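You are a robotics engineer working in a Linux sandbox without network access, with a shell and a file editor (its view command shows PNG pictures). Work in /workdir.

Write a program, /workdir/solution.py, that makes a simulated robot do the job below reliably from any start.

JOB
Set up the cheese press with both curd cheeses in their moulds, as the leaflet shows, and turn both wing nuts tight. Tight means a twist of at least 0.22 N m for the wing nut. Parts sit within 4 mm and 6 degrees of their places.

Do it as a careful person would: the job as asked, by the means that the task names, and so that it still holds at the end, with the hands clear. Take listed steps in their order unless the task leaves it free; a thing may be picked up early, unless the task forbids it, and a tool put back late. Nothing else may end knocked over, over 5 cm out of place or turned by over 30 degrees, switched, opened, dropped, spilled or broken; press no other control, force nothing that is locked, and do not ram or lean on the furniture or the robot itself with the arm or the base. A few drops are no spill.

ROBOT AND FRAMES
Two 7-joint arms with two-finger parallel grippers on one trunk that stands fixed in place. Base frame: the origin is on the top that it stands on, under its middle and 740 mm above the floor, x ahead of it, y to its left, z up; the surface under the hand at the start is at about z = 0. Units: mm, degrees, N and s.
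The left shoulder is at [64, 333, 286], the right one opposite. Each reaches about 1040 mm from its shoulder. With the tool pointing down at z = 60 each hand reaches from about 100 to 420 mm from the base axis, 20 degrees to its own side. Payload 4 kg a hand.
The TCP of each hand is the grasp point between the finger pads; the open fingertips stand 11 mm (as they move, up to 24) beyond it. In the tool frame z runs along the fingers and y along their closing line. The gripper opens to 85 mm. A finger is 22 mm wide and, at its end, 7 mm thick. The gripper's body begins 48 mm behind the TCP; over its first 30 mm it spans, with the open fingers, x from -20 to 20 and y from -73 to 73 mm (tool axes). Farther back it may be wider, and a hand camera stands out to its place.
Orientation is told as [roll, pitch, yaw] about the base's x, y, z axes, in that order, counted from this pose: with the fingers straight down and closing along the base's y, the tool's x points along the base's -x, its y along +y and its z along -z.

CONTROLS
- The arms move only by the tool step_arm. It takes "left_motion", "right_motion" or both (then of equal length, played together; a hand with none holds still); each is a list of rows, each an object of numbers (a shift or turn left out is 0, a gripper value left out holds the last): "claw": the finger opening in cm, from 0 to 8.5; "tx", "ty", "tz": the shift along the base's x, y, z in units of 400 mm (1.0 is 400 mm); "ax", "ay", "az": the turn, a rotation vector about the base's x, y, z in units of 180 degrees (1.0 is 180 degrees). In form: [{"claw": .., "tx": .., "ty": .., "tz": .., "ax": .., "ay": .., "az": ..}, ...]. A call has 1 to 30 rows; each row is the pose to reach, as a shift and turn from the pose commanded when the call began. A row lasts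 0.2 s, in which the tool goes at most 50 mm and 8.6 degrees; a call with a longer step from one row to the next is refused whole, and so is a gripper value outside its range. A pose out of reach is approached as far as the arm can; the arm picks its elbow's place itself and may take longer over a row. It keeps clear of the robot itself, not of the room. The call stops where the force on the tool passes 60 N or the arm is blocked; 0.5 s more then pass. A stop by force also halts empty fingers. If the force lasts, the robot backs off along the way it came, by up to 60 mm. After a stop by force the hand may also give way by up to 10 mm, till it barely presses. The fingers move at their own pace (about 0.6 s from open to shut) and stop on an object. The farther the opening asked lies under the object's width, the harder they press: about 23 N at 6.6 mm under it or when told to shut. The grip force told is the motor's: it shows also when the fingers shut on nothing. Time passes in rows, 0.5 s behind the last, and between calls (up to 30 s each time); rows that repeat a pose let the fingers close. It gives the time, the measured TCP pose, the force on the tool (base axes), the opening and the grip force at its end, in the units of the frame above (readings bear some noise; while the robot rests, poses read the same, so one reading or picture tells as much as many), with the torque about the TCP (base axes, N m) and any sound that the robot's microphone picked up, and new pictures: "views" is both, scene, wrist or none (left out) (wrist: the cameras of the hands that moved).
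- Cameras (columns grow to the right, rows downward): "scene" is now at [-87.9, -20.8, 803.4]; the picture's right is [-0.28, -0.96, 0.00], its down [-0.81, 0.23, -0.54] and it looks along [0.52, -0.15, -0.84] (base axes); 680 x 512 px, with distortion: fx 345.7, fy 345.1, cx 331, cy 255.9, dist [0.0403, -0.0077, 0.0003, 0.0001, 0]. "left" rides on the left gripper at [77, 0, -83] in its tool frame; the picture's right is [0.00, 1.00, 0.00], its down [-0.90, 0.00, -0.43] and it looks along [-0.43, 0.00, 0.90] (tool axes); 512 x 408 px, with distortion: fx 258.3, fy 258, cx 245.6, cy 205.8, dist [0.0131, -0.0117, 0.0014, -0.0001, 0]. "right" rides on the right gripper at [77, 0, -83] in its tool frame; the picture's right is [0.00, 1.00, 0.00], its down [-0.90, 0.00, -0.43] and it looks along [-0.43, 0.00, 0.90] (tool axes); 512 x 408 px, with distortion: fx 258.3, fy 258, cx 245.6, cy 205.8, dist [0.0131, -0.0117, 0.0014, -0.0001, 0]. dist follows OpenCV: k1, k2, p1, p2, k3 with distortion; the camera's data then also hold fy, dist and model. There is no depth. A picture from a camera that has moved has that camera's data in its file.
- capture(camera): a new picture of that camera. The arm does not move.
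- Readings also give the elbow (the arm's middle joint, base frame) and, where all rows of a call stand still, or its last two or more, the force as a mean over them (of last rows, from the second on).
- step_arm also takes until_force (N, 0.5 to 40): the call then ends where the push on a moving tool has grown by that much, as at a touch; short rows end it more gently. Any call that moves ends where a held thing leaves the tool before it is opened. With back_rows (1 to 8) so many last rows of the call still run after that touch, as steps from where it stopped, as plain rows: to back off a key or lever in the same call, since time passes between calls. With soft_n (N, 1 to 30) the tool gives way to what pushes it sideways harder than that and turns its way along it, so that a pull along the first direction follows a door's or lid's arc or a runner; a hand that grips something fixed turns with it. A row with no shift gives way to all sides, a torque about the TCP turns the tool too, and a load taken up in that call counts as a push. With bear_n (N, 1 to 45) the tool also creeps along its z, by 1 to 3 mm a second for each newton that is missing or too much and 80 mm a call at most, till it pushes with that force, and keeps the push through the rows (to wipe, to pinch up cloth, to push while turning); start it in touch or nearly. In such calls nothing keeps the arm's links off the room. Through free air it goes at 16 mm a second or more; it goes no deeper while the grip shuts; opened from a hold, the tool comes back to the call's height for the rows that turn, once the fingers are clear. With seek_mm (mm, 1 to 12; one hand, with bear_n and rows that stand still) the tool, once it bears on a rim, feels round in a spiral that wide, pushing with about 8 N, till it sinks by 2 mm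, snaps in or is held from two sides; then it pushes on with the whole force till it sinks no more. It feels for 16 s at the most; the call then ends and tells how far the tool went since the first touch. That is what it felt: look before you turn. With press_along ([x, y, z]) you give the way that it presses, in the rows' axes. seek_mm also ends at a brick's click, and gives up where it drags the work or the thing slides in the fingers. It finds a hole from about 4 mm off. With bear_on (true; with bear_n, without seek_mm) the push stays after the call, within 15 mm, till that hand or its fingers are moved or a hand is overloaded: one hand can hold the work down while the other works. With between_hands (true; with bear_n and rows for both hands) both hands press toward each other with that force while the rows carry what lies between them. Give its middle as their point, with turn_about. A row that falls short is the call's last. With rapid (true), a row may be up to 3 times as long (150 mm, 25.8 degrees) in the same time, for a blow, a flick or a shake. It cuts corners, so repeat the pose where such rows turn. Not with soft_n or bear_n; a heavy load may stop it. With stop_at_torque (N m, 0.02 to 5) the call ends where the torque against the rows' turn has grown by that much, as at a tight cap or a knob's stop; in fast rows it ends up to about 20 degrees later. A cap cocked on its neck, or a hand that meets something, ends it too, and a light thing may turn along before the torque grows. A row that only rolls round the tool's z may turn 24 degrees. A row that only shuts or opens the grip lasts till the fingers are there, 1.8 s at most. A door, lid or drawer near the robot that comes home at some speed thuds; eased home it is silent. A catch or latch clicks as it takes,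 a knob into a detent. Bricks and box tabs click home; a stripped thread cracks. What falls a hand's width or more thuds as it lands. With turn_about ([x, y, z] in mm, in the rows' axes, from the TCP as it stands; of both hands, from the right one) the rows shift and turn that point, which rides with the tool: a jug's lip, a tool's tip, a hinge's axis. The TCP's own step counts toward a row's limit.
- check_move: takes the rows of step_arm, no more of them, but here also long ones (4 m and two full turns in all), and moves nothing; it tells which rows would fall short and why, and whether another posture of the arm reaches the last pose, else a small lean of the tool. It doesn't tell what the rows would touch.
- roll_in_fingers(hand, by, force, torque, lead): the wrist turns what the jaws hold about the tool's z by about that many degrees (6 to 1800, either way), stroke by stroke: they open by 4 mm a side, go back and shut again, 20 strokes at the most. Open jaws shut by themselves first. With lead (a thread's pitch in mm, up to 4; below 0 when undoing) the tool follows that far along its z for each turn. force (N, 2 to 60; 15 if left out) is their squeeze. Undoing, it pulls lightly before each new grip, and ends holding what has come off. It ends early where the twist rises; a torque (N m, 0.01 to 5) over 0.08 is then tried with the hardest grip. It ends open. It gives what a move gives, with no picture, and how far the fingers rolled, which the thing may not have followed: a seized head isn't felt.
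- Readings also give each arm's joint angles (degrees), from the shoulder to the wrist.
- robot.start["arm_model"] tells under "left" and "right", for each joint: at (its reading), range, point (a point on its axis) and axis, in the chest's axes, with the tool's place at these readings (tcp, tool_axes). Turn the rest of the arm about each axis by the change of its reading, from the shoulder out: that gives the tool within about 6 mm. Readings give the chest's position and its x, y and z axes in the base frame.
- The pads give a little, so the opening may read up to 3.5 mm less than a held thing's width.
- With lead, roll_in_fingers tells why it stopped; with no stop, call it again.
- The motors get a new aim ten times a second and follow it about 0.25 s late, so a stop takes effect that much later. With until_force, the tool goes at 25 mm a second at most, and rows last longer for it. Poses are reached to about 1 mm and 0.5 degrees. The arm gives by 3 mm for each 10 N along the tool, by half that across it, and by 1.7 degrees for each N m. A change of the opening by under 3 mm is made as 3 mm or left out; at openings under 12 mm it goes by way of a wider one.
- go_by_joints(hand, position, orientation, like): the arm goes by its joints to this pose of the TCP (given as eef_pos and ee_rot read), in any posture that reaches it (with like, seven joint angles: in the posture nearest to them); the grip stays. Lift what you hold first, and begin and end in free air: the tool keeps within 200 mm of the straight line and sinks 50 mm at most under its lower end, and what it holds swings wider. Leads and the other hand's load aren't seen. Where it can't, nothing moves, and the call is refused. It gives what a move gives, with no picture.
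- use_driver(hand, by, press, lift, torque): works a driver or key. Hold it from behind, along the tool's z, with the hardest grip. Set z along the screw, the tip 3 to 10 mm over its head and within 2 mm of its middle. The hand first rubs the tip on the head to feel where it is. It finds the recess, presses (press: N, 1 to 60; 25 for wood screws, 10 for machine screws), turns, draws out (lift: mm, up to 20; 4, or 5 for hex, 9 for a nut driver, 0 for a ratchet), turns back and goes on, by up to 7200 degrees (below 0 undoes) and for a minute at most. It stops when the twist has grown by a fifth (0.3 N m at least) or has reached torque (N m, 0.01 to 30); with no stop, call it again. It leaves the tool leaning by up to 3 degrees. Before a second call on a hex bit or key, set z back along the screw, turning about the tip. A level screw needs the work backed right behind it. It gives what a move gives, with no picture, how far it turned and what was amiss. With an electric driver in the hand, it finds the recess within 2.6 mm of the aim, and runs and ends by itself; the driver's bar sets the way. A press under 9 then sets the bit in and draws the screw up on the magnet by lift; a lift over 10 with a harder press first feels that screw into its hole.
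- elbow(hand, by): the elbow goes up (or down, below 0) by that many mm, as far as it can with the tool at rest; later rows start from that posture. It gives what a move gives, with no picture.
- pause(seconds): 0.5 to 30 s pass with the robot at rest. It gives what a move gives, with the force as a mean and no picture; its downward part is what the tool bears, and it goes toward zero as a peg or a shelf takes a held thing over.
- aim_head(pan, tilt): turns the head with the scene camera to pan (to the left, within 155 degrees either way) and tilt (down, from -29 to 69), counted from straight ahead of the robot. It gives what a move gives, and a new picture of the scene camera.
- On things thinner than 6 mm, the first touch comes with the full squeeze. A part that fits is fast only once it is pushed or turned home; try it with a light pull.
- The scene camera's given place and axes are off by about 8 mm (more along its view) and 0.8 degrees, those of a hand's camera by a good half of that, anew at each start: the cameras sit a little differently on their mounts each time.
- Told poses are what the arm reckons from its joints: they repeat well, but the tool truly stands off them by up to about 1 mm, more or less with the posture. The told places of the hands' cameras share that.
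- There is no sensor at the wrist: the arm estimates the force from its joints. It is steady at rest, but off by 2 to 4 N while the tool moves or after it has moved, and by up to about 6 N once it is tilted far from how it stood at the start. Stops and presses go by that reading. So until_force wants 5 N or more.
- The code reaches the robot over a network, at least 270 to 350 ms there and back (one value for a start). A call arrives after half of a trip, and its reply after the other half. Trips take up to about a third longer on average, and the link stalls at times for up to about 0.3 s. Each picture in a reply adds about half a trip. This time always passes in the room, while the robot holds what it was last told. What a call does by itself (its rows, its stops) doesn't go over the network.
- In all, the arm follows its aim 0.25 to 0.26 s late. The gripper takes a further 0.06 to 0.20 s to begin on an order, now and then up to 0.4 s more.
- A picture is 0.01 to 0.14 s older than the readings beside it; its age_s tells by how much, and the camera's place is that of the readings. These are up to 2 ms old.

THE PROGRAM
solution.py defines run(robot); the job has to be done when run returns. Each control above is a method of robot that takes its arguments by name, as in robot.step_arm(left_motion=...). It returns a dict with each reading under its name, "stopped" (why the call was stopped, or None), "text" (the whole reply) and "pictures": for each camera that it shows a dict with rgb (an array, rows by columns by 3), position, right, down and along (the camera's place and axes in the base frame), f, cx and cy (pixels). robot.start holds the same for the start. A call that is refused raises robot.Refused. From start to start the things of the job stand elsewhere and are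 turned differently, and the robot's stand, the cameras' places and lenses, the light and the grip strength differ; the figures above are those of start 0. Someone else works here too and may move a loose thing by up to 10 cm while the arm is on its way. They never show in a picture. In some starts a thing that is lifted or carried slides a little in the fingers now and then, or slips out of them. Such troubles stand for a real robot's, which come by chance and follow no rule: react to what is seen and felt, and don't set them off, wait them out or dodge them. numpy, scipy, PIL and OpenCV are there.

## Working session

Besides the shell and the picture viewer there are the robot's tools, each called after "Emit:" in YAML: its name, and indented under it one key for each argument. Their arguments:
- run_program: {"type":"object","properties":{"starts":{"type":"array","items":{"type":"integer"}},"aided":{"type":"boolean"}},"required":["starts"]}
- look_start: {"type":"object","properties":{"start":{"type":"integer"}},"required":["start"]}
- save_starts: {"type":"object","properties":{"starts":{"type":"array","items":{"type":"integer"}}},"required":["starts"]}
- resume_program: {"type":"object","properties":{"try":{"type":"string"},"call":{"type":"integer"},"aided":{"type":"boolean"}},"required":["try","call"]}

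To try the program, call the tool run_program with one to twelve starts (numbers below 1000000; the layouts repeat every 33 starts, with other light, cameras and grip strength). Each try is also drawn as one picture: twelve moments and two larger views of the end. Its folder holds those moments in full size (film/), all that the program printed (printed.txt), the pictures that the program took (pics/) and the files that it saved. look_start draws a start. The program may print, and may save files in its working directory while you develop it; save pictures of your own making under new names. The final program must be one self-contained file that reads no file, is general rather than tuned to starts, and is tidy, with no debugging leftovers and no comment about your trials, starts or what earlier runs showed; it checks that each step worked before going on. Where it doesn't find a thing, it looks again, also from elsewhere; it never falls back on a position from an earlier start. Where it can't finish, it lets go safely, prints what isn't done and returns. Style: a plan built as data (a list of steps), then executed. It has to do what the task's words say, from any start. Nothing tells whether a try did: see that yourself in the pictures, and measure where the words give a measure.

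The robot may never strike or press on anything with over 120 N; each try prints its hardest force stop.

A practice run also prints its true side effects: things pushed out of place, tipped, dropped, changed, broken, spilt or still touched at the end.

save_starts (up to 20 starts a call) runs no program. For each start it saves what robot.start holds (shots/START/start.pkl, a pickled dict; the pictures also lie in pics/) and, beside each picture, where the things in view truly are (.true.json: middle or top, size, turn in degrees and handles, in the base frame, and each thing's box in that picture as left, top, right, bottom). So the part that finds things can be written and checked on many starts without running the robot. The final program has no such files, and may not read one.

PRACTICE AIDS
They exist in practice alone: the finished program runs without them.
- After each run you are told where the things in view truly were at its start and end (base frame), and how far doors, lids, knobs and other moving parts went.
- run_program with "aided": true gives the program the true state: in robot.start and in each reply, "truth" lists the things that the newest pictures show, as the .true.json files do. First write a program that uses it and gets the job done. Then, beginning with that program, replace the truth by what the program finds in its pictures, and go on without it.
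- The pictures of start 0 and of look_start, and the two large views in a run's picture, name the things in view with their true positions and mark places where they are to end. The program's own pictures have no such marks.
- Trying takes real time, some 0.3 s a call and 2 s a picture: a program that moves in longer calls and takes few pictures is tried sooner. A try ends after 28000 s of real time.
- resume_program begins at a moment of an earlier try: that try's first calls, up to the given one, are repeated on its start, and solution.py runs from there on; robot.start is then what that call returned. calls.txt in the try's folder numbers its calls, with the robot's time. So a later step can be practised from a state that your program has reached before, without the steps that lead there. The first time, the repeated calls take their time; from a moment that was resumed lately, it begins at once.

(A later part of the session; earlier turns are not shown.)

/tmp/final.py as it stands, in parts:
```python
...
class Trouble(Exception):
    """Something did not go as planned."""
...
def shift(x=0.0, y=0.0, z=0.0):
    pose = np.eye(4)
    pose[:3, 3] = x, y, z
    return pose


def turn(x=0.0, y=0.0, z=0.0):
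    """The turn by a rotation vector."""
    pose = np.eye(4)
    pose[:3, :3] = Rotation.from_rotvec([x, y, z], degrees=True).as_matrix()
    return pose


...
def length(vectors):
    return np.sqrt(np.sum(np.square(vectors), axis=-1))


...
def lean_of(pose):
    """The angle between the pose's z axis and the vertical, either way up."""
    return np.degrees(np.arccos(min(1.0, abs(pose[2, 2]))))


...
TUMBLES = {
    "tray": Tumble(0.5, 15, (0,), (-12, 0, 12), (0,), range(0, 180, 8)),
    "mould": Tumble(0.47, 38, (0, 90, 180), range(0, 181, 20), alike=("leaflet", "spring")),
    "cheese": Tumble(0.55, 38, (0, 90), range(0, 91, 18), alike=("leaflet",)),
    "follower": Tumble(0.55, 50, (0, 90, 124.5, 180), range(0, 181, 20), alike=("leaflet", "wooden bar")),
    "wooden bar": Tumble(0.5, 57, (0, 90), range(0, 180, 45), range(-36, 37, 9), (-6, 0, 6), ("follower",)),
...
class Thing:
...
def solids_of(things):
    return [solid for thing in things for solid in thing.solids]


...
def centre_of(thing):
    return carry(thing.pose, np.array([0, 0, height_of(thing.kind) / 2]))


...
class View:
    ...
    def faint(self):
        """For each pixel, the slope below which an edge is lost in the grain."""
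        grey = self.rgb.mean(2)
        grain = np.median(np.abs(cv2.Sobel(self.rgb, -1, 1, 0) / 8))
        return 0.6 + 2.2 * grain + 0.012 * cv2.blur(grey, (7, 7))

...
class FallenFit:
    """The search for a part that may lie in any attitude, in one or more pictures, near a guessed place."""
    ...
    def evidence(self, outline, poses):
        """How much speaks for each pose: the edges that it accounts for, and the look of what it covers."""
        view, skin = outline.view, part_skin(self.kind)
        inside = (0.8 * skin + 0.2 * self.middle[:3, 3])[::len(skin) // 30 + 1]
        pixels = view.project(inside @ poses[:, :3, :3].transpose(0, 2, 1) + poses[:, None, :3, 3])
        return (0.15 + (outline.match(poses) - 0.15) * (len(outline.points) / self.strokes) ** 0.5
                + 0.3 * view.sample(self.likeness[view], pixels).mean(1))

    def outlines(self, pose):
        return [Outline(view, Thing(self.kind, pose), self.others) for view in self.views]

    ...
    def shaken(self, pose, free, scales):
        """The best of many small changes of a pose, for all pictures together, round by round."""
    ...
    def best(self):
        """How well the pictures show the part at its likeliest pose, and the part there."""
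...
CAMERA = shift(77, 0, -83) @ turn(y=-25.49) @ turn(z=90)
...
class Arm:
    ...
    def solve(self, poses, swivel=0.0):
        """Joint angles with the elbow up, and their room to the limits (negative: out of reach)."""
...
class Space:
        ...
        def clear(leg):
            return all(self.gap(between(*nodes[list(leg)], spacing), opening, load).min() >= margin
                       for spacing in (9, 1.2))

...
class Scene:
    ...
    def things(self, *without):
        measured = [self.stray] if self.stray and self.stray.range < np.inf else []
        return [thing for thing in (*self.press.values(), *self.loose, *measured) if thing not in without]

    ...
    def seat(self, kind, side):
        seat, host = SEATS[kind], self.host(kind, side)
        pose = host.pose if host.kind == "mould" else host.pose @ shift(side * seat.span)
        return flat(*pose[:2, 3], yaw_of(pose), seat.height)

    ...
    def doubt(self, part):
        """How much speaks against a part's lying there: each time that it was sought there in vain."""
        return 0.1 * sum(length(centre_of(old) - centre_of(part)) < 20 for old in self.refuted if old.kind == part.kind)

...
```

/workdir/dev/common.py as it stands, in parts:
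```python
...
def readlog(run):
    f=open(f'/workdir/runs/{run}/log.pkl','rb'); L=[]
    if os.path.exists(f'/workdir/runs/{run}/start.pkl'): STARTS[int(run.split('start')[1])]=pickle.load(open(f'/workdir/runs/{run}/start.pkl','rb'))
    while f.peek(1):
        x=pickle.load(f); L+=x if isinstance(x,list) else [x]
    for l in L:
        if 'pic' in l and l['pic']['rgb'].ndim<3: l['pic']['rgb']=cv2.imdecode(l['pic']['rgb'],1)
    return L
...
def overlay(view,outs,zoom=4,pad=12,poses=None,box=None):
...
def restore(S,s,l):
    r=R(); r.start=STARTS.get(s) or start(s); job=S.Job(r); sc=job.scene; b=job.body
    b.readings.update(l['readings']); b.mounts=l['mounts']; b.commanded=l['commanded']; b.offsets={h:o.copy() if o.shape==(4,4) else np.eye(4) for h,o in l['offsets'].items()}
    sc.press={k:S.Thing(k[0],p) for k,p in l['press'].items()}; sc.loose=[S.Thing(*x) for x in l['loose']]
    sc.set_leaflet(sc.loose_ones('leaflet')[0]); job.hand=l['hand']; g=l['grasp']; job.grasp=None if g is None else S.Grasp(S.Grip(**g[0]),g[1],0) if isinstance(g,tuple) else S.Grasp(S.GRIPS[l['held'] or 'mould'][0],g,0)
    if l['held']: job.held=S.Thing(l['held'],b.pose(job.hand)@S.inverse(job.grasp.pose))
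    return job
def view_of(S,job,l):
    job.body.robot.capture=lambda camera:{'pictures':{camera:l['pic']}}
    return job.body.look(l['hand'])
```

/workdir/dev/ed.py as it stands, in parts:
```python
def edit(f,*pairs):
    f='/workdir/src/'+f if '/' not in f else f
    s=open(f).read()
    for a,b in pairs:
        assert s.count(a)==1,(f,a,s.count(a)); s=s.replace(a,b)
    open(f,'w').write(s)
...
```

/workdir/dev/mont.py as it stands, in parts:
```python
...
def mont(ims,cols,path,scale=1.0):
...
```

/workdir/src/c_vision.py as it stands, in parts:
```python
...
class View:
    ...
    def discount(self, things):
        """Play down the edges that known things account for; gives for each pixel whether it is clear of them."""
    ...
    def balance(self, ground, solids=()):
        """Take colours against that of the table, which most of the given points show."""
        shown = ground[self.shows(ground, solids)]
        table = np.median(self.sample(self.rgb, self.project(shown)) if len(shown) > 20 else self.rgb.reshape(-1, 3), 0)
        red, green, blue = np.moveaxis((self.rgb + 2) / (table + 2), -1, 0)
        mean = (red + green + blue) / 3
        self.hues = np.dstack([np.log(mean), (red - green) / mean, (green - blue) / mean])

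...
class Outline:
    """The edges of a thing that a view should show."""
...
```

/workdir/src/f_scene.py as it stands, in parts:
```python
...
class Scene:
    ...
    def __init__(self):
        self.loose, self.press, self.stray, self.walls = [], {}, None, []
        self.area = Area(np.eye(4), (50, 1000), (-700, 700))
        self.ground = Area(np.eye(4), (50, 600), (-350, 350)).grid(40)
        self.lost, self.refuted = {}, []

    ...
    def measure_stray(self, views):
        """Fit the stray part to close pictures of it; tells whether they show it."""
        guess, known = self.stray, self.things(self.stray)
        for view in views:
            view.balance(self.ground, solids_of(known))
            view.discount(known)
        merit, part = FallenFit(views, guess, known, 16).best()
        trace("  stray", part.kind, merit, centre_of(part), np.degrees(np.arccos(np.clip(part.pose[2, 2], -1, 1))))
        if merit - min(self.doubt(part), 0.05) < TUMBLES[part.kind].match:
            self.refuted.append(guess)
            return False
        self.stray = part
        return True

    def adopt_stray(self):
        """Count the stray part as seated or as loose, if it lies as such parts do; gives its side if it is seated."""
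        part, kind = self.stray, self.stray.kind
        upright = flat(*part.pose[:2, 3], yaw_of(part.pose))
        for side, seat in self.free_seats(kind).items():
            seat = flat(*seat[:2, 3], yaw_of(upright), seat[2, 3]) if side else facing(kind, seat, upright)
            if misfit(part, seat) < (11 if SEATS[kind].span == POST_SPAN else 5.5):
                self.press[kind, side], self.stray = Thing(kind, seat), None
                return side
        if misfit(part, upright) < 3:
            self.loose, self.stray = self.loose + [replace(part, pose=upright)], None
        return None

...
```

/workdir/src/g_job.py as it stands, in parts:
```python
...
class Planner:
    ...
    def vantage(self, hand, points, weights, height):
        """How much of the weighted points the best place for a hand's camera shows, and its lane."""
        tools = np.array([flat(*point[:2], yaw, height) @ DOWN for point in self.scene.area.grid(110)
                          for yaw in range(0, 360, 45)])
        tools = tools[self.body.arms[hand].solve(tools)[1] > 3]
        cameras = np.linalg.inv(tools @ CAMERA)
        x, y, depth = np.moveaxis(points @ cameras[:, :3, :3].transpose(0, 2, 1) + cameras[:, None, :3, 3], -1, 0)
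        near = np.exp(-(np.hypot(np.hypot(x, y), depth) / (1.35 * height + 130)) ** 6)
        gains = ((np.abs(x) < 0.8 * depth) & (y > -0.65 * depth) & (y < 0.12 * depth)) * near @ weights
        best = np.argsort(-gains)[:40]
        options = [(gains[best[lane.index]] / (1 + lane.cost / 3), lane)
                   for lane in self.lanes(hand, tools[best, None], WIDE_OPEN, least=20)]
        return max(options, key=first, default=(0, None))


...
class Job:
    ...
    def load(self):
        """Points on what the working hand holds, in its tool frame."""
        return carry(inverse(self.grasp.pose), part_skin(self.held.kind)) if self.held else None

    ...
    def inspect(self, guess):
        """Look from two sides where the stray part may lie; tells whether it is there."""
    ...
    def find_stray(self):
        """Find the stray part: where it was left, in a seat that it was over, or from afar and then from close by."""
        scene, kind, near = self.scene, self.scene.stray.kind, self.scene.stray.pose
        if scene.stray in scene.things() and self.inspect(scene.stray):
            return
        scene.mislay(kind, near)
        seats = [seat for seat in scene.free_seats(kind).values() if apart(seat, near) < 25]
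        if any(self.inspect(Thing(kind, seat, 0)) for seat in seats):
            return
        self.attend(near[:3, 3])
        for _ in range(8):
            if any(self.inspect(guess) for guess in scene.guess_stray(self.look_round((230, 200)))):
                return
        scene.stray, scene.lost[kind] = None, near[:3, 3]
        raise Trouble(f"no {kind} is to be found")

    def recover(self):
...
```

```bash
cd /workdir; grep -v 'candidate\|picture\|  sight\|  press\|look at\|swing' runs/026_start125/trace.txt | awk '$1>=630 && $1<=900' | cut -c1-260; cat dev/shim.py | head -80; ls dev
```

```text
631 STEP drill cheese call 173
631 FETCH cheese -1 left 3.04 [435.9  -40.58  -0.01] 0.00 (0, 0, 0) False
646   lower None -0.32 [3.  0.6 1.2]
648   closed 50.00 2.50
650   truly held [-0.68 -0.13 18.99] 0
650   held cheese [0.51 0.44] 0.00 [-0.5   0.08  0.41  0.02  0.12  0.  ]
654 DROP cheese [352.41  87.75 209.13] 0.12
674   stray cheese 0.50 [347.79  89.6   85.16] 25.11
683   guesses [[  0.49 372.85 117.78  25.2   90.  ]]
694   guesses [[  0.39 343.5   96.81  54.11  19.81]
705   guesses [[  0.4  374.79 294.66  26.02  41.68]
716   guesses [[  0.4  347.54 101.25  55.88  26.85]
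728   guesses [[  0.41 347.54 101.25  55.88  26.85]
742   guesses [[   0.5   376.25  304.25   17.56   34.21]
758   guesses [[  0.54 342.1   85.22  75.25  58.83]
775   guesses [[  0.46 378.94 304.93  17.59  30.77]
775 TROUBLE drill cheese no cheese is to be found
788 STEP set the first cheese in its place call 208
788 FETCH cheese -1 left 3.46 [ 123.03 -117.64   10.  ] 0.00 (0, 0, 0) False
801   lower None -0.67 [ 0.8 -0.1  1.5]
803   closed 50.30 7.10
805   truly held [-0.65  0.41 19.11] 0
805   held cheese [0.65 0.58] 0.00 [-0.66  0.05  0.17 -0.01  0.17  0.  ]
811   truly held [-0.93 -0.2  18.7 ] 0
811   held cheese [0.53 0.46] 0.00 [-0.75  0.17  0.23  0.02  0.16 -0.  ]
813   truly held [-0.4   0.46 18.32] 0
813   held cheese [0.52 0.45] 0.00 [-0.74  0.1   0.25  0.04  0.13 -0.  ]
816 TROUBLE set the first cheese in its place the left arm was stopped: stopped in row 4 (left hand): the held thing left the tool; the commanded pose is now the measured one
820   truly held [11.76  0.23 -1.56] 38
820   held cheese [ 0.03 -0.  ] 0.00 [-0.06  0.06 -0.05 -0.   -0.    0.  ]
820 TROUBLE set the first cheese in its place the cheese is not in the fingers as it should be
826   truly held [11.82  0.08 -2.44] 37
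831   lower None -1.76 [1.7 0.9 0.1]
844   stray cheese 0.81 [284.68 247.99  17.  ] 0.00
844   truly [285. 247.  17.] 0 error [-0.32  0.99 -0.  ]
844   adopted None
844 FETCH cheese -1 right 4.02 [284.68 247.99   0.  ] 0.00 (0, 0, 0) False
873   lower None -0.01 [-0.1  1.   1. ]
876   closed 50.30 8.20
878   truly held [-0.07 -0.43 18.04] 0
878   held cheese [0.54 0.47] 0.00 [-0.48  0.01  0.19  0.04  0.09  0.  ]
881   truly held [ 0.25 -0.25 18.65] 0
881   held cheese [0.59 0.52] 0.00 [-0.47  0.    0.18  0.04  0.12  0.  ]
884   truly held [-0.2  -0.76 18.35] 0
884   held cheese [0.59 0.52] 0.00 [-0.42  0.02  0.16  0.04  0.14  0.  ]
887   truly held [-4.04  2.66 38.94] 59
887   truly held [ 7.67  0.09 -4.08] 21
887   held cheese [0.15 0.1 ] 0.00 [-0.2   0.3  -0.22 -0.01 -0.   -0.  ]
887 TROUBLE set the first cheese in its place the cheese is not in the fingers as it should be
892   truly held [ 7.22  0.08 -3.9 ] 21
898   lower None -2.09 [-0.2  1.4 -2.1]


import pickle,traceback
np.set_printoptions(precision=2,suppress=True,linewidth=200)
JOB=None; TRACE=open('trace.txt','w')
def trace(*a):
    print(f"{JOB.body.readings['time']:.0f}" if JOB else '',*[f'{x:.2f}' if isinstance(x,(float,np.floating)) else np.array(x) if isinstance(x,list) else x for x in a],flush=True,file=TRACE)
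NAMES={'cheese press base':'base','whey tray':'tray','wooden press bar':'wooden bar','red top bar':'red bar','cheese mould':'mould','curd cheese':'cheese','wooden follower':'follower','press spring':'spring','wing nut':'wing nut','curd board':'board','cheese press leaflet':'leaflet'}
LOG=open('log.pkl','wb'); COUNT=[0,0]; CPU=[0]
_init,_look,_call,_run,_carry=Job.__init__,Body.look,Body.call,run,carry_out
def init(self,robot):
    global JOB
    _init(self,robot); JOB=self; pickle.dump({k:v for k,v in robot.start.items() if k!='pictures'},open('start.pkl','wb'))
def call(self,control,**a):
    import time
    t0=self.readings['time']; j0=self.joints(a['hand']) if control=='go_by_joints' else None; cpu=time.process_time()-CPU[0]
    try: r=_call(self,control,**a)
    except self.robot.Refused as e: trace('REFUSED',control,str(e)[:200]); raise
    finally: CPU[0]=time.process_time()
    COUNT[1]+=1
    if j0 is not None: trace('  swing',a['hand'],r['time']-t0-min(cpu,30),cpu,np.round(self.joints(a['hand'])-j0),'miss',np.round(self.joints(a['hand'])-a['like']),length(np.array(r[a['hand']+'_eef_pos'])-a['position']))
    for l in r.get('text','').splitlines():
        if any(w in l for w in('sound','hear','thud','crack','short')): trace('TEXT',COUNT[1],l[:150])
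    return r
def state():
    s=JOB.scene
    return dict(mounts=dict(JOB.body.mounts),press={k:t.pose for k,t in s.press.items()},loose=[(t.kind,t.pose,t.range,t.sure) for t in s.loose],hand=JOB.hand,commanded=dict(JOB.body.commanded),offsets={h:o.copy() for h,o in JOB.body.offsets.items()},held=JOB.held and JOB.held.kind,grasp=JOB.grasp and (JOB.grasp.grip.__dict__,JOB.grasp.pose),lost=dict(s.lost),calls=COUNT[1])
def look(self,hand):
    v=_look(self,hand); p=dict(self.readings['pictures'][hand]); p['rgb']=cv2.imencode('.jpg',p['rgb'],[cv2.IMWRITE_JPEG_QUALITY,98,cv2.IMWRITE_JPEG_SAMPLING_FACTOR,cv2.IMWRITE_JPEG_SAMPLING_FACTOR_444])[1]
    pickle.dump(dict(state(),hand=hand,pic=p,truth=self.readings.get('truth'),readings={k:x for k,x in self.readings.items() if k not in('pictures','text','truth')}),LOG); LOG.flush()
    trace('picture',COUNT[0],'call',COUNT[1]); COUNT[0]+=1
    for t in self.readings.get('truth') or []:
        if JOB.held and NAMES[t['name']]==JOB.held.kind and length(t['centre']-v.tool[:3,3])<70: trace('  truly held',carry(inverse(v.tool),np.array(t['centre'])),t['tilt'])
    return v
def carry_out(job,step):
    trace('STEP',step.text,'call',COUNT[1]); return _carry(job,step)
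def run(robot):
    try: _run(robot)
    except Exception: print(traceback.format_exc()[-400:]); trace(traceback.format_exc())
Job.__init__,Body.look,Body.call=init,look,call
P.pkl
ba0.py
c1.py
c10.py
c11.py
c12.py
c13.py
c14.py
c15.py
c16.py
c17.py
c18.py
c19.py
c2.py
c20.py
c21.py
c22.py
c23.py
c24.py
c25.py
c26.py
c27.py
c28.py
c3.py
c31.py
c32.py
c33.py
c34.py
c35.py
c36.py
c4.py
c40.py
c41.py
c42.py
c43.py
c44.py
c45.py
c5.py
c50.py
c51.py
c52.py
c53.py
c54.py
c6.py
c7.py
c8.py
c9.py
cal.py
cam0.py
col.py
collect.py
common.py
det.py
dims.py
drift.py
drops.py
drops2.py
drops3.py
drops4.py
dry.py
dry2.py
e30.py
e31.py
e32.py
e33.py
e34.py
ed.py
ev.py
explore_lib.py
final.py
g_job_old.txt
kin0.py
load.py
mont.py
moves.py
plan.py
r1.py
r2.py
r28.sh
r3.py
r4.py
r5.py
r6.py
servo.py
shim.py
t1.py
t2.py
t3.py
t4.py
t5.py
unused.py
x1.py
x2.py
```

```bash
cd /workdir/dev; cat common.py | head -70; cat drops4.py; cat > /tmp/q.py <<'E'
import sys; sys.path.insert(0,'/workdir/dev')
from common import *
L=readlog('026_start125')
for l in L:
    t=l['readings']['time']
    if 560<t<830:
        print(round(t), [(x['name'][:12],np.round(x['centre']).tolist(),x['tilt']) for x in l['truth'] or [] if x['name'] in('cheese mould','curd cheese') and x['centre'][2]>40])
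E
python3 /tmp/q.py
```

```text
STARTS={}
import os,json,pickle,numpy as np,cv2
def truth(s):
    return json.load(open(f'/workdir/shots/{s%33}/pics/000_scene.true.json'))['things']
def start(s):
    return pickle.load(open(f'/workdir/shots/{s}/start.pkl','rb'))
def readlog(run):
    f=open(f'/workdir/runs/{run}/log.pkl','rb'); L=[]
    if os.path.exists(f'/workdir/runs/{run}/start.pkl'): STARTS[int(run.split('start')[1])]=pickle.load(open(f'/workdir/runs/{run}/start.pkl','rb'))
    while f.peek(1):
        x=pickle.load(f); L+=x if isinstance(x,list) else [x]
    for l in L:
        if 'pic' in l and l['pic']['rgb'].ndim<3: l['pic']['rgb']=cv2.imdecode(l['pic']['rgb'],1)
    return L
NAMES={'cheese press base':'base','whey tray':'tray','wooden press bar':'wooden bar','red top bar':'red bar','cheese mould':'mould','curd cheese':'cheese','wooden follower':'follower','press spring':'spring','wing nut':'wing nut','curd board':'board','cheese press leaflet':'leaflet'}
def things_of(S,truth):
    return [S.Thing(NAMES[t['name']],S.flat(*t['centre'][:2],t['yaw'],max(0,t['foot_top_z'][0]))) for t in truth]
def overlay(view,outs,zoom=4,pad=12,poses=None,box=None):
    tr=[o.trace(o.thing.pose if poses is None else p)[0] for o,p in zip(outs,poses or outs)]
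    al=np.vstack(tr)
    if box is None:
        lo=np.maximum(al.min(0)-pad,0).astype(int); hi=np.minimum(al.max(0)+pad,view.rgb.shape[1::-1]).astype(int)
    else: lo,hi=np.array(box[:2]),np.array(box[2:])
    if zoom>20: zoom=zoom/max(hi-lo)
    im=view.rgb[lo[1]:hi[1],lo[0]:hi[0]]; im=(255*(im/np.percentile(im,99.7)).clip(0,1)**0.8).astype(np.uint8)
    im=cv2.resize(im,None,fx=zoom,fy=zoom,interpolation=cv2.INTER_CUBIC)
    for p in (al-lo+.5)*zoom-.5: cv2.circle(im,(int(p[0]*16),int(p[1]*16)),16,(0,255,0),-1,cv2.LINE_AA,4)
    return im
class R: pass
def restore(S,s,l):
    r=R(); r.start=STARTS.get(s) or start(s); job=S.Job(r); sc=job.scene; b=job.body
    b.readings.update(l['readings']); b.mounts=l['mounts']; b.commanded=l['commanded']; b.offsets={h:o.copy() if o.shape==(4,4) else np.eye(4) for h,o in l['offsets'].items()}
    sc.press={k:S.Thing(k[0],p) for k,p in l['press'].items()}; sc.loose=[S.Thing(*x) for x in l['loose']]
    sc.set_leaflet(sc.loose_ones('leaflet')[0]); job.hand=l['hand']; g=l['grasp']; job.grasp=None if g is None else S.Grasp(S.Grip(**g[0]),g[1],0) if isinstance(g,tuple) else S.Grasp(S.GRIPS[l['held'] or 'mould'][0],g,0)
    if l['held']: job.held=S.Thing(l['held'],b.pose(job.hand)@S.inverse(job.grasp.pose))
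    return job
def view_of(S,job,l):
    job.body.robot.capture=lambda camera:{'pictures':{camera:l['pic']}}
    return job.body.look(l['hand'])


STAGE={}
def fling(job,kind,side,rng,lo=0.0):
    """carry toward the press and open the fingers on the way"""
    body,hand=job.body,job.hand
    lanes=job.planner.seat_lanes(hand,kind,side,job.grasp)
    route=job.planner.space(hand,rested=False).route(body.joints(hand),lanes[0].joints,body.opening(hand),job.load())
    J=np.vstack([between(a,b,0.5) for a,b in zip([body.joints(hand),*route],route)]); P=body.arms[hand].chain(J)[0]
    cut=int(min(rng.uniform(lo,1.1),0.999)*len(P)); rows=[body.aim(hand)]; at=None
    for i,p in enumerate(P):
        d=difference(rows[-1],p)
        if length(d[:3])>30 or length(d[3:])>6.5 or i==len(P)-1:
            rows.append(p)
            if at is None and i>=cut: at=len(rows)-2
    rows=rows[1:at+5]; rows+=[rows[-1]]*2
    while len(rows)>28:
        n=min(len(rows)-26,28); body.play(hand,rows[:n]); rows=rows[n:]; at-=n
    w=job.grasp.grip
    body.play(hand,rows,[w.asked if i<max(at,0) else w.width+8 for i in range(len(rows))])
    trace('DROP',kind,rows[min(max(at,0)+2,len(rows)-1)][:3,3],lean_of(rows[max(at,0)]))
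    return rows[min(max(at,0)+2,len(rows)-1)][:3,3]

_travel,_put,_adopt=Job.travel,Job.put,Scene.adopt_stray
D=dict(now=None,done=set())
ODDS={'tray':0,'mould':1,'cheese':1,'follower':1,'wooden bar':1,'red bar':1,'wing nut':1,'spring':1}
def put(self,kind,side):
    D.setdefault('rng',np.random.default_rng(int(abs(self.body.robot.start['left_eef_pos'][0])*10)))
    if (kind,side) not in D['done']:
        D['done'].add((kind,side)); D['now']=(kind,side) if D['rng'].random()<ODDS[kind] else None
    _put(self,kind,side)
def travel(self,hand,joints):
    import sys
    if D['now'] and self.held and sys._getframe(1).f_code.co_name=='put':
        kind,side=D['now']; D['now']=None; fling(self,kind,side,D['rng']); raise Trouble('flung')
    _travel(self,hand,joints)
def adopt(self):
    part=self.stray; T=[t for t in JOB.body.readings.get('truth') or [] if NAMES[t['name']]==part.kind]
    if T:
        t=min(T,key=lambda t:length(centre_of(part)-t['centre'])); trace('  truly',np.array(t['centre']),t['tilt'],'error',centre_of(part)-t['centre'])
    side=_adopt(self); trace('  adopted' if not self.stray else '  odd',side); return side
Scene.adopt_stray=adopt


def drill(job,kind,side):
    rng=D.setdefault('rng',np.random.default_rng(int(abs(job.body.robot.start['left_eef_pos'][0])*10)))
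    if (kind,side) in job.scene.press: return
    if not D['now']:
        for _ in range(6):
            if not job.held: job.fetch(kind,side)
        D['now']=True; D['drag']=kind=='wing nut' and rng.random()<0.3; fling(job,kind,side,rng,0.3); job.recover()
    for _ in range(6):
        if job.scene.stray: job.retrieve()
    D['now']=None
_rescue=Planner.rescue
def rescue(self,part):
    if D.get('drag'):
        D['drag']=False; p=self.drag(part)
        if p: return p
    return _rescue(self,part)
Planner.rescue=rescue
_plan=make_plan
def make_plan():
    out=[]
    for st in _plan():
        if st.action==Job.put: out+=[Step('drill '+st.arguments[0],drill,st.arguments)]*ODDS.get(st.arguments[0],0)
        out.append(st)
    return out
566 [('cheese mould', [351.0, 88.0, 52.0], 0), ('cheese mould', [637.0, 299.0, 112.0], 22)]
583 [('cheese mould', [351.0, 88.0, 52.0], 0)]
592 [('cheese mould', [351.0, 88.0, 52.0], 0)]
598 [('cheese mould', [351.0, 88.0, 52.0], 0)]
601 [('cheese mould', [351.0, 88.0, 52.0], 0)]
608 [('cheese mould', [351.0, 88.0, 52.0], 0), ('cheese mould', [663.0, 209.0, 104.0], 0)]
613 [('cheese mould', [351.0, 88.0, 52.0], 0), ('cheese mould', [407.0, 144.0, 197.0], 0)]
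616 [('cheese mould', [351.0, 88.0, 52.0], 0), ('cheese mould', [408.0, 144.0, 111.0], 0)]
619 [('cheese mould', [351.0, 88.0, 52.0], 0), ('cheese mould', [408.0, 145.0, 74.0], 0)]
629 [('cheese mould', [351.0, 88.0, 52.0], 0), ('cheese mould', [407.0, 145.0, 52.0], 0)]
638 [('cheese mould', [351.0, 88.0, 52.0], 0), ('cheese mould', [407.0, 145.0, 52.0], 0)]
643 [('cheese mould', [351.0, 88.0, 52.0], 0), ('cheese mould', [407.0, 145.0, 52.0], 0)]
650 [('cheese mould', [351.0, 88.0, 52.0], 0), ('curd cheese', [435.0, -40.0, 97.0], 0), ('cheese mould', [407.0, 145.0, 52.0], 0)]
668 [('cheese mould', [349.0, 88.0, 52.0], 0), ('curd cheese', [349.0, 88.0, 86.0], 60), ('cheese mould', [407.0, 145.0, 52.0], 0)]
674 [('cheese mould', [349.0, 88.0, 52.0], 0), ('curd cheese', [349.0, 88.0, 86.0], 60), ('cheese mould', [407.0, 145.0, 52.0], 0)]
683 [('cheese mould', [349.0, 88.0, 52.0], 0), ('curd cheese', [349.0, 88.0, 86.0], 60), ('cheese mould', [407.0, 145.0, 52.0], 0)]
694 [('cheese mould', [349.0, 88.0, 52.0], 0), ('curd cheese', [349.0, 88.0, 86.0], 60), ('cheese mould', [407.0, 145.0, 52.0], 0)]
705 [('cheese mould', [349.0, 88.0, 52.0], 0), ('curd cheese', [349.0, 88.0, 86.0], 60), ('cheese mould', [407.0, 145.0, 52.0], 0)]
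716 [('cheese mould', [349.0, 88.0, 52.0], 0), ('curd cheese', [349.0, 88.0, 86.0], 60), ('cheese mould', [407.0, 145.0, 52.0], 0)]
728 [('cheese mould', [349.0, 88.0, 52.0], 0), ('curd cheese', [349.0, 88.0, 86.0], 60), ('cheese mould', [407.0, 145.0, 52.0], 0)]
742 [('cheese mould', [349.0, 88.0, 52.0], 0), ('curd cheese', [349.0, 88.0, 86.0], 60), ('cheese mould', [407.0, 145.0, 52.0], 0)]
758 [('cheese mould', [349.0, 88.0, 52.0], 0), ('curd cheese', [349.0, 88.0, 86.0], 60), ('cheese mould', [407.0, 145.0, 52.0], 0)]
775 [('cheese mould', [349.0, 88.0, 52.0], 0), ('curd cheese', [349.0, 88.0, 86.0], 60), ('cheese mould', [407.0, 145.0, 52.0], 0)]
794 [('cheese mould', [349.0, 88.0, 52.0], 0), ('curd cheese', [349.0, 88.0, 86.0], 60), ('cheese mould', [407.0, 145.0, 52.0], 0)]
798 [('cheese mould', [349.0, 88.0, 52.0], 0), ('curd cheese', [349.0, 88.0, 86.0], 60), ('cheese mould', [407.0, 145.0, 52.0], 0)]
805 [('cheese mould', [349.0, 88.0, 52.0], 0), ('curd cheese', [349.0, 88.0, 86.0], 60), ('cheese mould', [407.0, 145.0, 52.0], 0), ('curd cheese', [123.0, -117.0, 107.0], 0)]
811 [('cheese mould', [349.0, 88.0, 52.0], 0), ('curd cheese', [349.0, 88.0, 86.0], 60), ('cheese mould', [407.0, 145.0, 52.0], 0), ('curd cheese', [352.0, 88.0, 190.0], 0)]
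813 [('cheese mould', [349.0, 88.0, 52.0], 0), ('curd cheese', [349.0, 88.0, 86.0], 60), ('cheese mould', [407.0, 145.0, 52.0], 0), ('curd cheese', [352.0, 88.0, 139.0], 0)]
820 [('cheese mould', [349.0, 88.0, 52.0], 0), ('curd cheese', [349.0, 88.0, 85.0], 59), ('cheese mould', [407.0, 145.0, 52.0], 0), ('curd cheese', [364.0, 85.0, 210.0], 38)]
826 [('cheese mould', [349.0, 88.0, 52.0], 0), ('curd cheese', [349.0, 88.0, 85.0], 59), ('cheese mould', [407.0, 145.0, 52.0], 0), ('curd cheese', [314.0, 236.0, 118.0], 37)]
```

```bash
cd /workdir/dev; cat c32.py; python3 c32.py 026_start125 cheese 660 760 "[349,88,80]" 60
```

```text
# crops round the true place of a kind in the pictures between two times
from common import *; from load import load; import sys; from mont import mont
S=load(); run,kind,t0,t1=sys.argv[1],sys.argv[2],float(sys.argv[3]),float(sys.argv[4]); s=int(run.split('start')[1]); ims=[]
near=np.array(eval(sys.argv[5])); R_=float(sys.argv[6]) if len(sys.argv)>6 else 55
for l in readlog(run):
    if t0<=l['readings']['time']<=t1:
        job=restore(S,s,l); v=view_of(S,job,l); d=S.length(near-v.eye)
        if d>260: continue
        p=v.project(near).astype(int); r=int(258*R_/d); im=np.pad(l['pic']['rgb'],((200,200),(200,200),(0,0)))[p[1]-r+200:p[1]+r+200,p[0]-r+200:p[0]+r+200]
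        if im.size==0: continue
        im=cv2.resize((255*(im/np.percentile(im,99.7)).clip(0,1)**0.8).astype(np.uint8),(240,240),interpolation=cv2.INTER_CUBIC); cv2.putText(im,'%.0f'%l['readings']['time'],(3,14),0,.5,(255,0,0)); ims.append(im)
mont(ims[:24],6,'/workdir/v/c32.png')
```

View /workdir/v/c32.png

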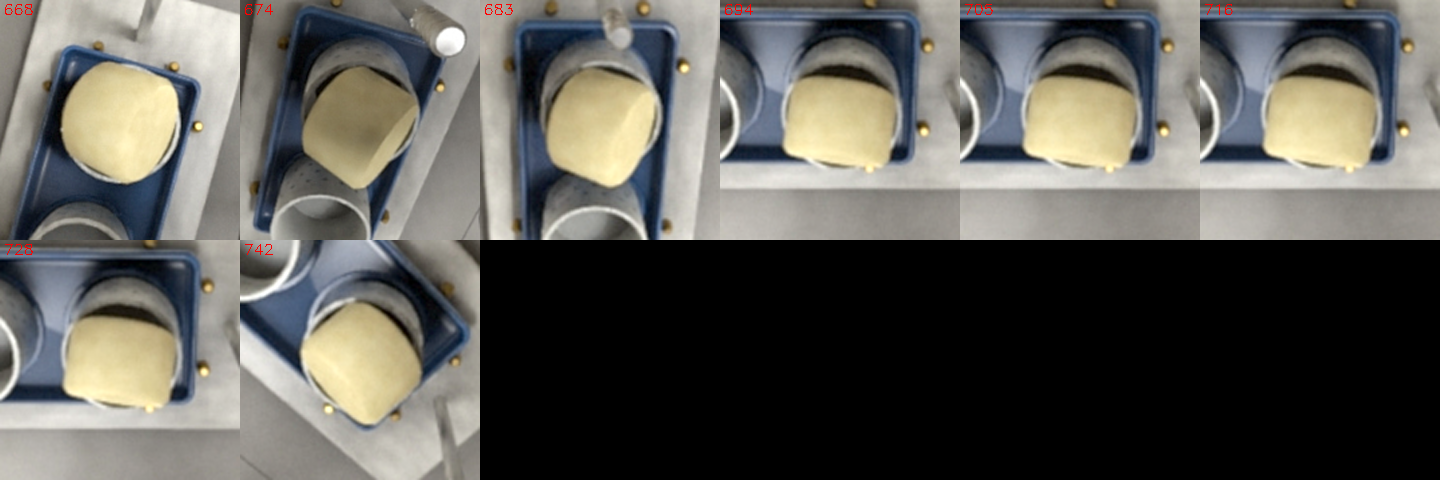

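```bash
cd /workdir/dev; cat > /tmp/q.py <<'E'
import sys; sys.path.insert(0,'/workdir/dev')
from common import *; from load import load; import time
S=load(); run='026_start125'; L=readlog(run); s=125
def views(ts):
    out=[]
    for l in L:
        if round(l['readings']['time']) in ts:
            job=restore(S,s,l); v=view_of(S,job,l); out.append(v)
    return job,out
job,vs=views((668,674)); sc=job.scene; known=sc.things()
for v in vs: v.balance(sc.ground,S.solids_of(known)); v.discount(known)
g=S.Thing('cheese',sc.seat('cheese',-1),0)
for i in range(3):
    t=time.time(); m,p=S.FallenFit(vs,g,known,16).best(); print(m,S.centre_of(p),S.lean_of(p.pose),p.pose[:3,2],time.time()-t); g=p
F=S.FallenFit(vs,g,known,16)
res=[]
for yaw in range(0,360,15):
  for tilt in (15,30,45,60,75,90):
    pose=S.shift(349,88,86)@S.turn(z=yaw)@S.turn(x=tilt)@S.shift(z=-17)
    res.append((np.mean([F.evidence(o,pose[None])[0] for o in F.outlines(pose)]),yaw,tilt,pose))
res.sort(key=lambda r:-r[0])
for r in res[:5]:
    m,p=F.shaken(r[3],True,(0.6,0.4,0.3,0.2)); print(r[:3],m,S.lean_of(p),S.centre_of(S.Thing('cheese',p)))
from mont import mont
mont([overlay(v,[S.Outline(v,S.Thing('cheese',q),known)],400) for q in (g.pose,res[0][3]) for v in vs],4,'/workdir/v/q.png')
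E
python3 /tmp/q.py; sed -n 1,335p ../src/c_vision.py | sed -n 1,200p
```

```text
0.4947289293226509 [348.23250453  89.01275723  86.91544964] 30.76843997986131 [-0.15951549 -0.4860641   0.85924181] 6.216423273086548
0.5145138444906869 [348.71707772  90.33272517  85.55025565] 57.02544487281031 [-0.53603377  0.64532298  0.54426653] 6.968348979949951
0.5178236683681863 [348.58243174  90.38669472  85.44498745] 58.02331704223493 [-0.54904239  0.64660941  0.5295741 ] 6.9569525718688965
(np.float64(0.4871859305094945), 330, 15) 0.4812993906083125 15.000000000000043 [348.88405443  88.07857416  85.2971182 ]
(np.float64(0.4755631959320912), 315, 15) 0.46629342774387683 23.791241295007456 [349.45475181  87.41897128  85.39101959]
(np.float64(0.4717182845865495), 345, 15) 0.47404419535792347 17.471743549463675 [348.92734719  88.03892275  85.97145369]
(np.float64(0.4715764422083552), 330, 30) 0.48099766785942655 29.267536023565373 [349.89034674  87.82547054  86.90068116]
(np.float64(0.4629898785501896), 315, 30) 0.49109088950507096 32.777330969577704 [350.08843912  87.7834511   88.03811727]


# ------------------------------------------------------------------ measuring in pictures

class View:
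    """A picture, the place of its camera, and the solids of the robot that may screen things."""

    def __init__(self, picture, mount=np.eye(4), screens=()):
        self.told = shift(*picture["position"])
        self.told[:3, :3] = Rotation.from_matrix(
            np.transpose([picture["right"], picture["down"], picture["along"]])).as_matrix()
        self.pose, self.screens = self.told @ mount, list(screens)
        self.focal, self.centre = np.array([picture["f"], picture["fy"]]), np.array([picture["cx"], picture["cy"]])
        self.distortion = np.array(picture["dist"], float)
        self.rgb = cv2.GaussianBlur(np.asarray(picture["rgb"], np.float32), (0, 0), 0.6)

    @property
    def eye(self):
        return self.pose[:3, 3]

    def project(self, points, pose=None):
        """Pixels of points; those far outside the picture go to a place where nothing is sampled."""
        local = carry(inverse(self.pose) if pose is None else pose, points)
        x, y = np.moveaxis(local[..., :2] / np.maximum(local[..., 2:], 1e-3), -1, 0)
        k1, k2, p1, p2, k3 = self.distortion
        square = x * x + y * y
        swell = 1 + square * (k1 + square * (k2 + square * k3))
        pixels = np.stack([x * swell + 2 * p1 * x * y + p2 * (square + 2 * x * x),
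                           y * swell + 2 * p2 * x * y + p1 * (square + 2 * y * y)], -1)
        return np.where(square[..., None] < 2.8, pixels * self.focal + self.centre, -99.0)

    def frames(self, pixels, margin=3):
        return ((pixels > margin) & (pixels < np.array(self.rgb.shape[1::-1]) - 1 - margin)).all(-1)

    def shows(self, points, solids=()):
        """Whether the points lie in the picture with nothing known in front of them."""
        return self.frames(self.project(points)) & ~self.hidden(points, [*self.screens, *solids])

    def hidden(self, points, solids):
        hidden = np.zeros(len(points), bool)
        if solids and len(points):
            middle = points.mean(0)
            centres = np.array([solid.place[:3, 3] for solid in solids])
            way = np.linspace(self.eye, middle, 30)
            slack = length(centres[:, None] - way).min(1) - length(points - middle).max() - length(way[1] - way[0])
            for solid, spare in zip(solids, slack):
                if spare < solid.girth:
                    hidden |= solid.hides(points, self.eye)
        return hidden

    @staticmethod
    def sample(image, pixels):
        spots = pixels.reshape(-1, 2).astype(np.float32)
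        sheet = np.resize(spots, (len(spots) // 1024 + 1, 1024, 2))
        values = cv2.remap(image, sheet, None, cv2.INTER_LINEAR).reshape(-1, *image.shape[2:])
        return values[:len(spots)].reshape(*pixels.shape[:-1], *image.shape[2:])

    @cached_property
    def faint(self):
        """For each pixel, the slope below which an edge is lost in the grain."""
        grey = self.rgb.mean(2)
        grain = np.median(np.abs(cv2.Sobel(self.rgb, -1, 1, 0) / 8))
        return 0.6 + 2.2 * grain + 0.012 * cv2.blur(grey, (7, 7))

    @cached_property
    def ridges(self):
        """The direction of the edges as a doubled angle, of length one where they are clear."""
        across, down = (cv2.Sobel(self.rgb, -1, *order) / 8 for order in ((1, 0), (0, 1)))
        xx, yy, xy = (cv2.GaussianBlur(part.mean(2), (0, 0), 0.6) for part in (across ** 2, down ** 2, across * down))
        return np.dstack([xx - yy, 2 * xy]) / (xx + yy + (1.5 * self.faint) ** 2)[..., None]

    def clear_of(self, solids):
        """For each pixel, whether it is well clear of these solids and of the robot."""
        rows, columns = self.rgb.shape[:2]
        pixels = np.mgrid[2:rows:4, 2:columns:4][::-1].transpose(1, 2, 0)
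        rays = np.c_[((pixels - self.centre) / self.focal).reshape(-1, 2), np.ones(pixels[..., 0].size)]
        rays /= 1 + self.distortion[0] * np.sum(rays[:, :2] ** 2, 1)[:, None] * (1, 1, 0)
        hidden = self.hidden(carry(self.pose, 1500 * rays), self.screens + solids).reshape(pixels.shape[:2])
        return cv2.resize(ndimage.binary_dilation(hidden, iterations=2).astype(np.float32), (columns, rows)) < 0.5

    def discount(self, things):
        """Play down the edges that known things account for; gives for each pixel whether it is clear of them."""
        marks = np.zeros(self.rgb.shape[:2], np.uint8)
        for thing in things:
            outline = Outline(self, thing, [near for near in things if near is not thing])
            pixels = self.project(carry(thing.pose, outline.strokes))
            cv2.polylines(marks, np.round(pixels).astype(np.int32), False, 1, 3)
        self.ridges = self.ridges * np.where(marks, 0.3, 1).astype(np.float32)[..., None]
        return marks == 0

    def balance(self, ground, solids=()):
        """Take colours against that of the table, which most of the given points show."""
        shown = ground[self.shows(ground, solids)]
        table = np.median(self.sample(self.rgb, self.project(shown)) if len(shown) > 20 else self.rgb.reshape(-1, 3), 0)
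        red, green, blue = np.moveaxis((self.rgb + 2) / (table + 2), -1, 0)
        mean = (red + green + blue) / 3
        self.hues = np.dstack([np.log(mean), (red - green) / mean, (green - blue) / mean])

    def likeness(self, kind):
        """For each pixel, from 0 to 1, how much it looks like that kind of thing."""
        colour = LOOKS[kind].colour
        if colour is None:
            grey = length(cv2.GaussianBlur(self.hues[..., 1:], (0, 0), 2)) < 0.15
            return cv2.GaussianBlur(length(self.ridges) ** 2 * grey, (0, 0), 1.5)
        leeway = 0.055 + 0.22 * length(np.array(colour[1:]))
        spread = np.array([0.4 if leeway > 0.08 else 0.3, leeway, leeway])
        return np.exp(-0.5 * length((self.hues - (np.log(colour[0]), *colour[1:])) / spread) ** 2)


class Outline:
    """The edges of a thing that a view should show."""

    def __init__(self, view, thing, others=()):
        self.view, self.thing = view, thing
        strokes = edges_of(thing.kind, carry(inverse(thing.pose), view.eye))
        middles = carry(thing.pose, strokes.mean(1))
        facing = ~view.hidden(middles, thing.solids)
        self.strokes = strokes[facing & view.shows(middles, solids_of(others))]
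        self.points = self.strokes.mean(1)
        self.share = len(self.points) / max(facing.sum(), 1)

    def trace(self, poses):
        """Pixels, normals and lengths of the strokes, with the thing at these poses."""
        ends = self.view.project(np.einsum("...ij,nkj->...nki", poses[..., :3, :3], self.strokes)
                                 + poses[..., None, None, :3, 3])
        run = ends[..., 1, :] - ends[..., 0, :]
        return ends.mean(-2), unit(run[..., ::-1] * [1, -1]), np.minimum(length(run), 4.0)

    def match(self, poses):
        """How well the picture's edges follow the outline at each pose, up to 1."""
        pixels, normals, lengths = self.trace(poses)
        x, y = np.moveaxis(normals, -1, 0)
        agreement = np.sum(self.view.sample(self.view.ridges, pixels) * np.stack([x * x - y * y, 2 * x * y], -1), -1)
        return np.sum(agreement * lengths, -1) / (lengths.sum(-1) + 10)

    def snap(self, pose, reach):
        """For each stroke the likeliest edge within reach: its pixel, the normal and a weight."""
        pixels, normals, lengths = self.trace(pose)
        offsets = np.arange(-reach - 1.0, reach + 1.01, 0.5)
        tangents = normals[:, ::-1] * [1, -1]
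        spots = pixels[:, None] + offsets[:, None] * normals[:, None]
        profile = np.mean([self.view.sample(self.view.rgb, spots + side * tangents[:, None]) for side in (-1, 0, 1)], 0)
        slope = length(profile[:, 2:] - profile[:, :-2]) / np.sqrt(3)
        before, middle, after = slope[:, :-2], slope[:, 1:-1], slope[:, 2:]
        clear = middle ** 2 / (middle ** 2 + (1.5 * self.view.sample(self.view.faint, pixels)[:, None] + 1e-3) ** 2)
        merit = np.where((middle >= before) & (middle > after), clear * middle ** 0.3, 0)
        best = np.argmax(merit * np.exp(-(offsets[2:-2] / reach) ** 2 * 1.5), 1)
        pick = np.arange(len(best)), best
        bend = np.minimum(before[pick] + after[pick] - 2 * middle[pick], -1e-6)
        found = offsets[2:-2][best] + np.clip(0.25 * (before[pick] - after[pick]) / bend, -0.25, 0.25)
        return pixels + found[:, None] * normals, normals, (merit[pick] > 0) * clear[pick] * np.sqrt(lengths / 4)


def adjust(outlines, place, spread, reaches=(3.0, 2.0, 1.5)):
    """The change, expected within `spread`, that lays outlines on the edges of their pictures.

    `place(change)` gives for each outline the poses of its camera and of its thing.
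    """
    spread = np.array(spread, float)
    change = np.zeros(len(spread))

    def misses(change):
        return np.concatenate([
            np.sum((outline.view.project(outline.points, inverse(camera) @ pose) - pixels) * normals, 1)
            for outline, (camera, pose), (pixels, normals, _) in zip(outlines, place(change), edges)])

    for reach in reaches:
        edges = [outline.snap(outline.view.pose @ inverse(camera) @ pose, reach)
                 for outline, (camera, pose) in zip(outlines, place(change))]
        trust = np.concatenate([weights for _, _, weights in edges]) ** 2
        miss = misses(change)
        rates = np.transpose([(misses(change + 0.01 * step) - miss) / 0.01 for step in np.eye(len(spread))])
        step = np.zeros(len(spread))
        for _ in range(8):
            weights = trust / (1 + ((miss + rates @ step) / (0.25 * reach)) ** 2) ** 2
            step = -np.linalg.solve(rates.T * weights @ rates + np.diag(0.5 / spread ** 2),
                                    rates.T * weights @ miss + 0.5 * change / spread ** 2)
        change = change + step
    return change


def spread_out(pose, reach, step, turns=(0,)):
    """Poses on a level grid round the given one."""
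    steps = np.arange(-(reach // step), reach // step + 0.5) * step
    poses = np.array([nudged(pose, np.array([0, 0, 0, 0, 0, angle])) for angle in turns])
    poses = np.repeat(poses[:, None], len(steps) ** 2, 1)
    poses[..., :2, 3] += np.array(list(product(steps, steps)))
    return poses.reshape(-1, 4, 4)


def refine(view, things, others, spread, frame=None, reaches=(3.0, 2.0, 1.5)):
    """The common move that lays things on their edges; its spread is told in the axes of `frame`."""
    frame = things[0].pose if frame is None else frame
    outlines = [Outline(view, thing, [near for near in (*things, *others) if near is not thing]) for thing in things]

    def move(change):
        return frame @ nudged(np.eye(4), change) @ inverse(frame)

    def place(change):
        return [(view.pose, move(change) @ thing.pose) for thing in things]
```

```bash
cd /workdir/dev; cp -r ../src ../src_026; cat > /tmp/e.py <<'E'
import sys; sys.path.insert(0,'/workdir/dev')
from ed import *
edit('f_scene',
('self.lost, self.refuted = {}, []','self.lost, self.refuted, self.faint = {}, [], []'),
('''        merit, part = FallenFit(views, guess, known, 16).best()
''','''        merit, part = FallenFit(views, guess, known, 16).best()
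        if length(centre_of(part) - centre_of(guess)) > 16:
            merit, part = max((merit, part), FallenFit(views, part, known, 8).best(), key=first)
'''),
('''            self.refuted.append(guess)
            return False
''','''            self.faint.append((merit - self.doubt(part), part))
            self.refuted.append(guess)
            return False
'''),
('''    def adopt_stray(self):''','''    def settle_for_faint(self):
        """Where no picture shows the stray part well, take the best faint sighting; tells whether there is one."""
        merit, part = max(self.faint, key=first, default=(0, None))
        self.stray = part if merit > 0.8 * TUMBLES[self.stray.kind].match else None
        return self.stray is not None

    def adopt_stray(self):'''))
edit('g_job',
('''        if scene.stray in scene.things() and self.inspect(scene.stray):''','''        scene.faint.clear()
        if scene.stray in scene.things() and self.inspect(scene.stray):'''),
('''        scene.stray, scene.lost[kind] = None, near[:3, 3]
        raise Trouble(f"no {kind} is to be found")
''','''        if not scene.settle_for_faint():
            scene.lost[kind] = near[:3, 3]
            raise Trouble(f"no {kind} is to be found")
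'''),
('''        """How much of the weighted points the best place for a hand's camera shows, and its lane."""''',
'''        """How much of the weighted points the best new place for a hand's camera shows, and its lane."""'''),
('''        tools = tools[self.body.arms[hand].solve(tools)[1] > 3]
''','''        moved = length(((tools - self.body.pose(hand)) @ CAMERA)[:, :3, 3]) > 20
        tools = tools[moved & (self.body.arms[hand].solve(tools)[1] > 3)]
'''))
E
cat ed.py; python3 /tmp/e.py; diff -r ../src ../src_026 | head -60; grep -n "closed\|STEP set the first cheese" ../runs/024_start128/trace.txt | head; sed -n '75,100p' ../runs/024_start128/calls.txt | cut -c1-150
```

```text
def edit(f,*pairs):
    f='/workdir/src/'+f if '/' not in f else f
    s=open(f).read()
    for a,b in pairs:
        assert s.count(a)==1,(f,a,s.count(a)); s=s.replace(a,b)
    open(f,'w').write(s)
def cut(f,a,b,new):
    f='/workdir/src/'+f if '/' not in f else f
    s=open(f).read(); assert s.count(a)==1,(a,s.count(a)); i=s.index(a); j=s.index(b,i+1) if b else len(s)
    open(f,'w').write(s[:i]+new+s[j:])
172:226   closed 2.80 33.50
197:263   closed 59.60 18.40
223:302   closed 59.60 17.60
240:329 STEP set the first cheese in its place call 100
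256:350   closed 50.80 5.20
286:389   closed 50.80 8.20
312:427   closed 27.60 22.90
337:464   closed 27.60 22.90
363:504   closed 34.00 38.20
392:568   closed 20.80 22.30
75 282.1 s step_arm
76 283.9 s step_arm
77 285.6 s step_arm
78 285.9 s capture
79 287.8 s step_arm
80 294.0 s go_by_joints
81 294.3 s capture
82 297.2 s step_arm
83 297.6 s capture
84 300.1 s step_arm
85 302.0 s step_arm
86 304.2 s step_arm
87 304.6 s capture
88 307.7 s go_by_joints
89 310.8 s go_by_joints
90 311.2 s capture
91 314.0 s step_arm
92 314.4 s capture
93 316.5 s step_arm
94 316.8 s capture
95 321.7 s step_arm
96 323.3 s step_arm
97 325.2 s step_arm
98 326.8 s step_arm
99 327.2 s capture
100 329.1 s step_armTraceback (most recent call last):
  File "/tmp/e.py", line 3, in <module>
    edit('f_scene',
    ~~~~^^^^^^^^^^^
    ('self.lost, self.refuted = {}, []','self.lost, self.refuted, self.faint = {}, [], []'),
    ^^^^^^^^^^^^^^^^^^^^^^^^^^^^^^^^^^^^^^^^^^^^^^^^^^^^^^^^^^^^^^^^^^^^^^^^^^^^^^^^^^^^^^^^
    ...<16 lines>...
    
    
        def adopt_stray(self):'''))
        ^^^^^^^^^^^^^^^^^^^^^^^^^^^
  File "/workdir/dev/ed.py", line 3, in edit
    s=open(f).read()
      ~~~~^^^
FileNotFoundError: [Errno 2] No such file or directory: '/workdir/src/f_scene'
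```

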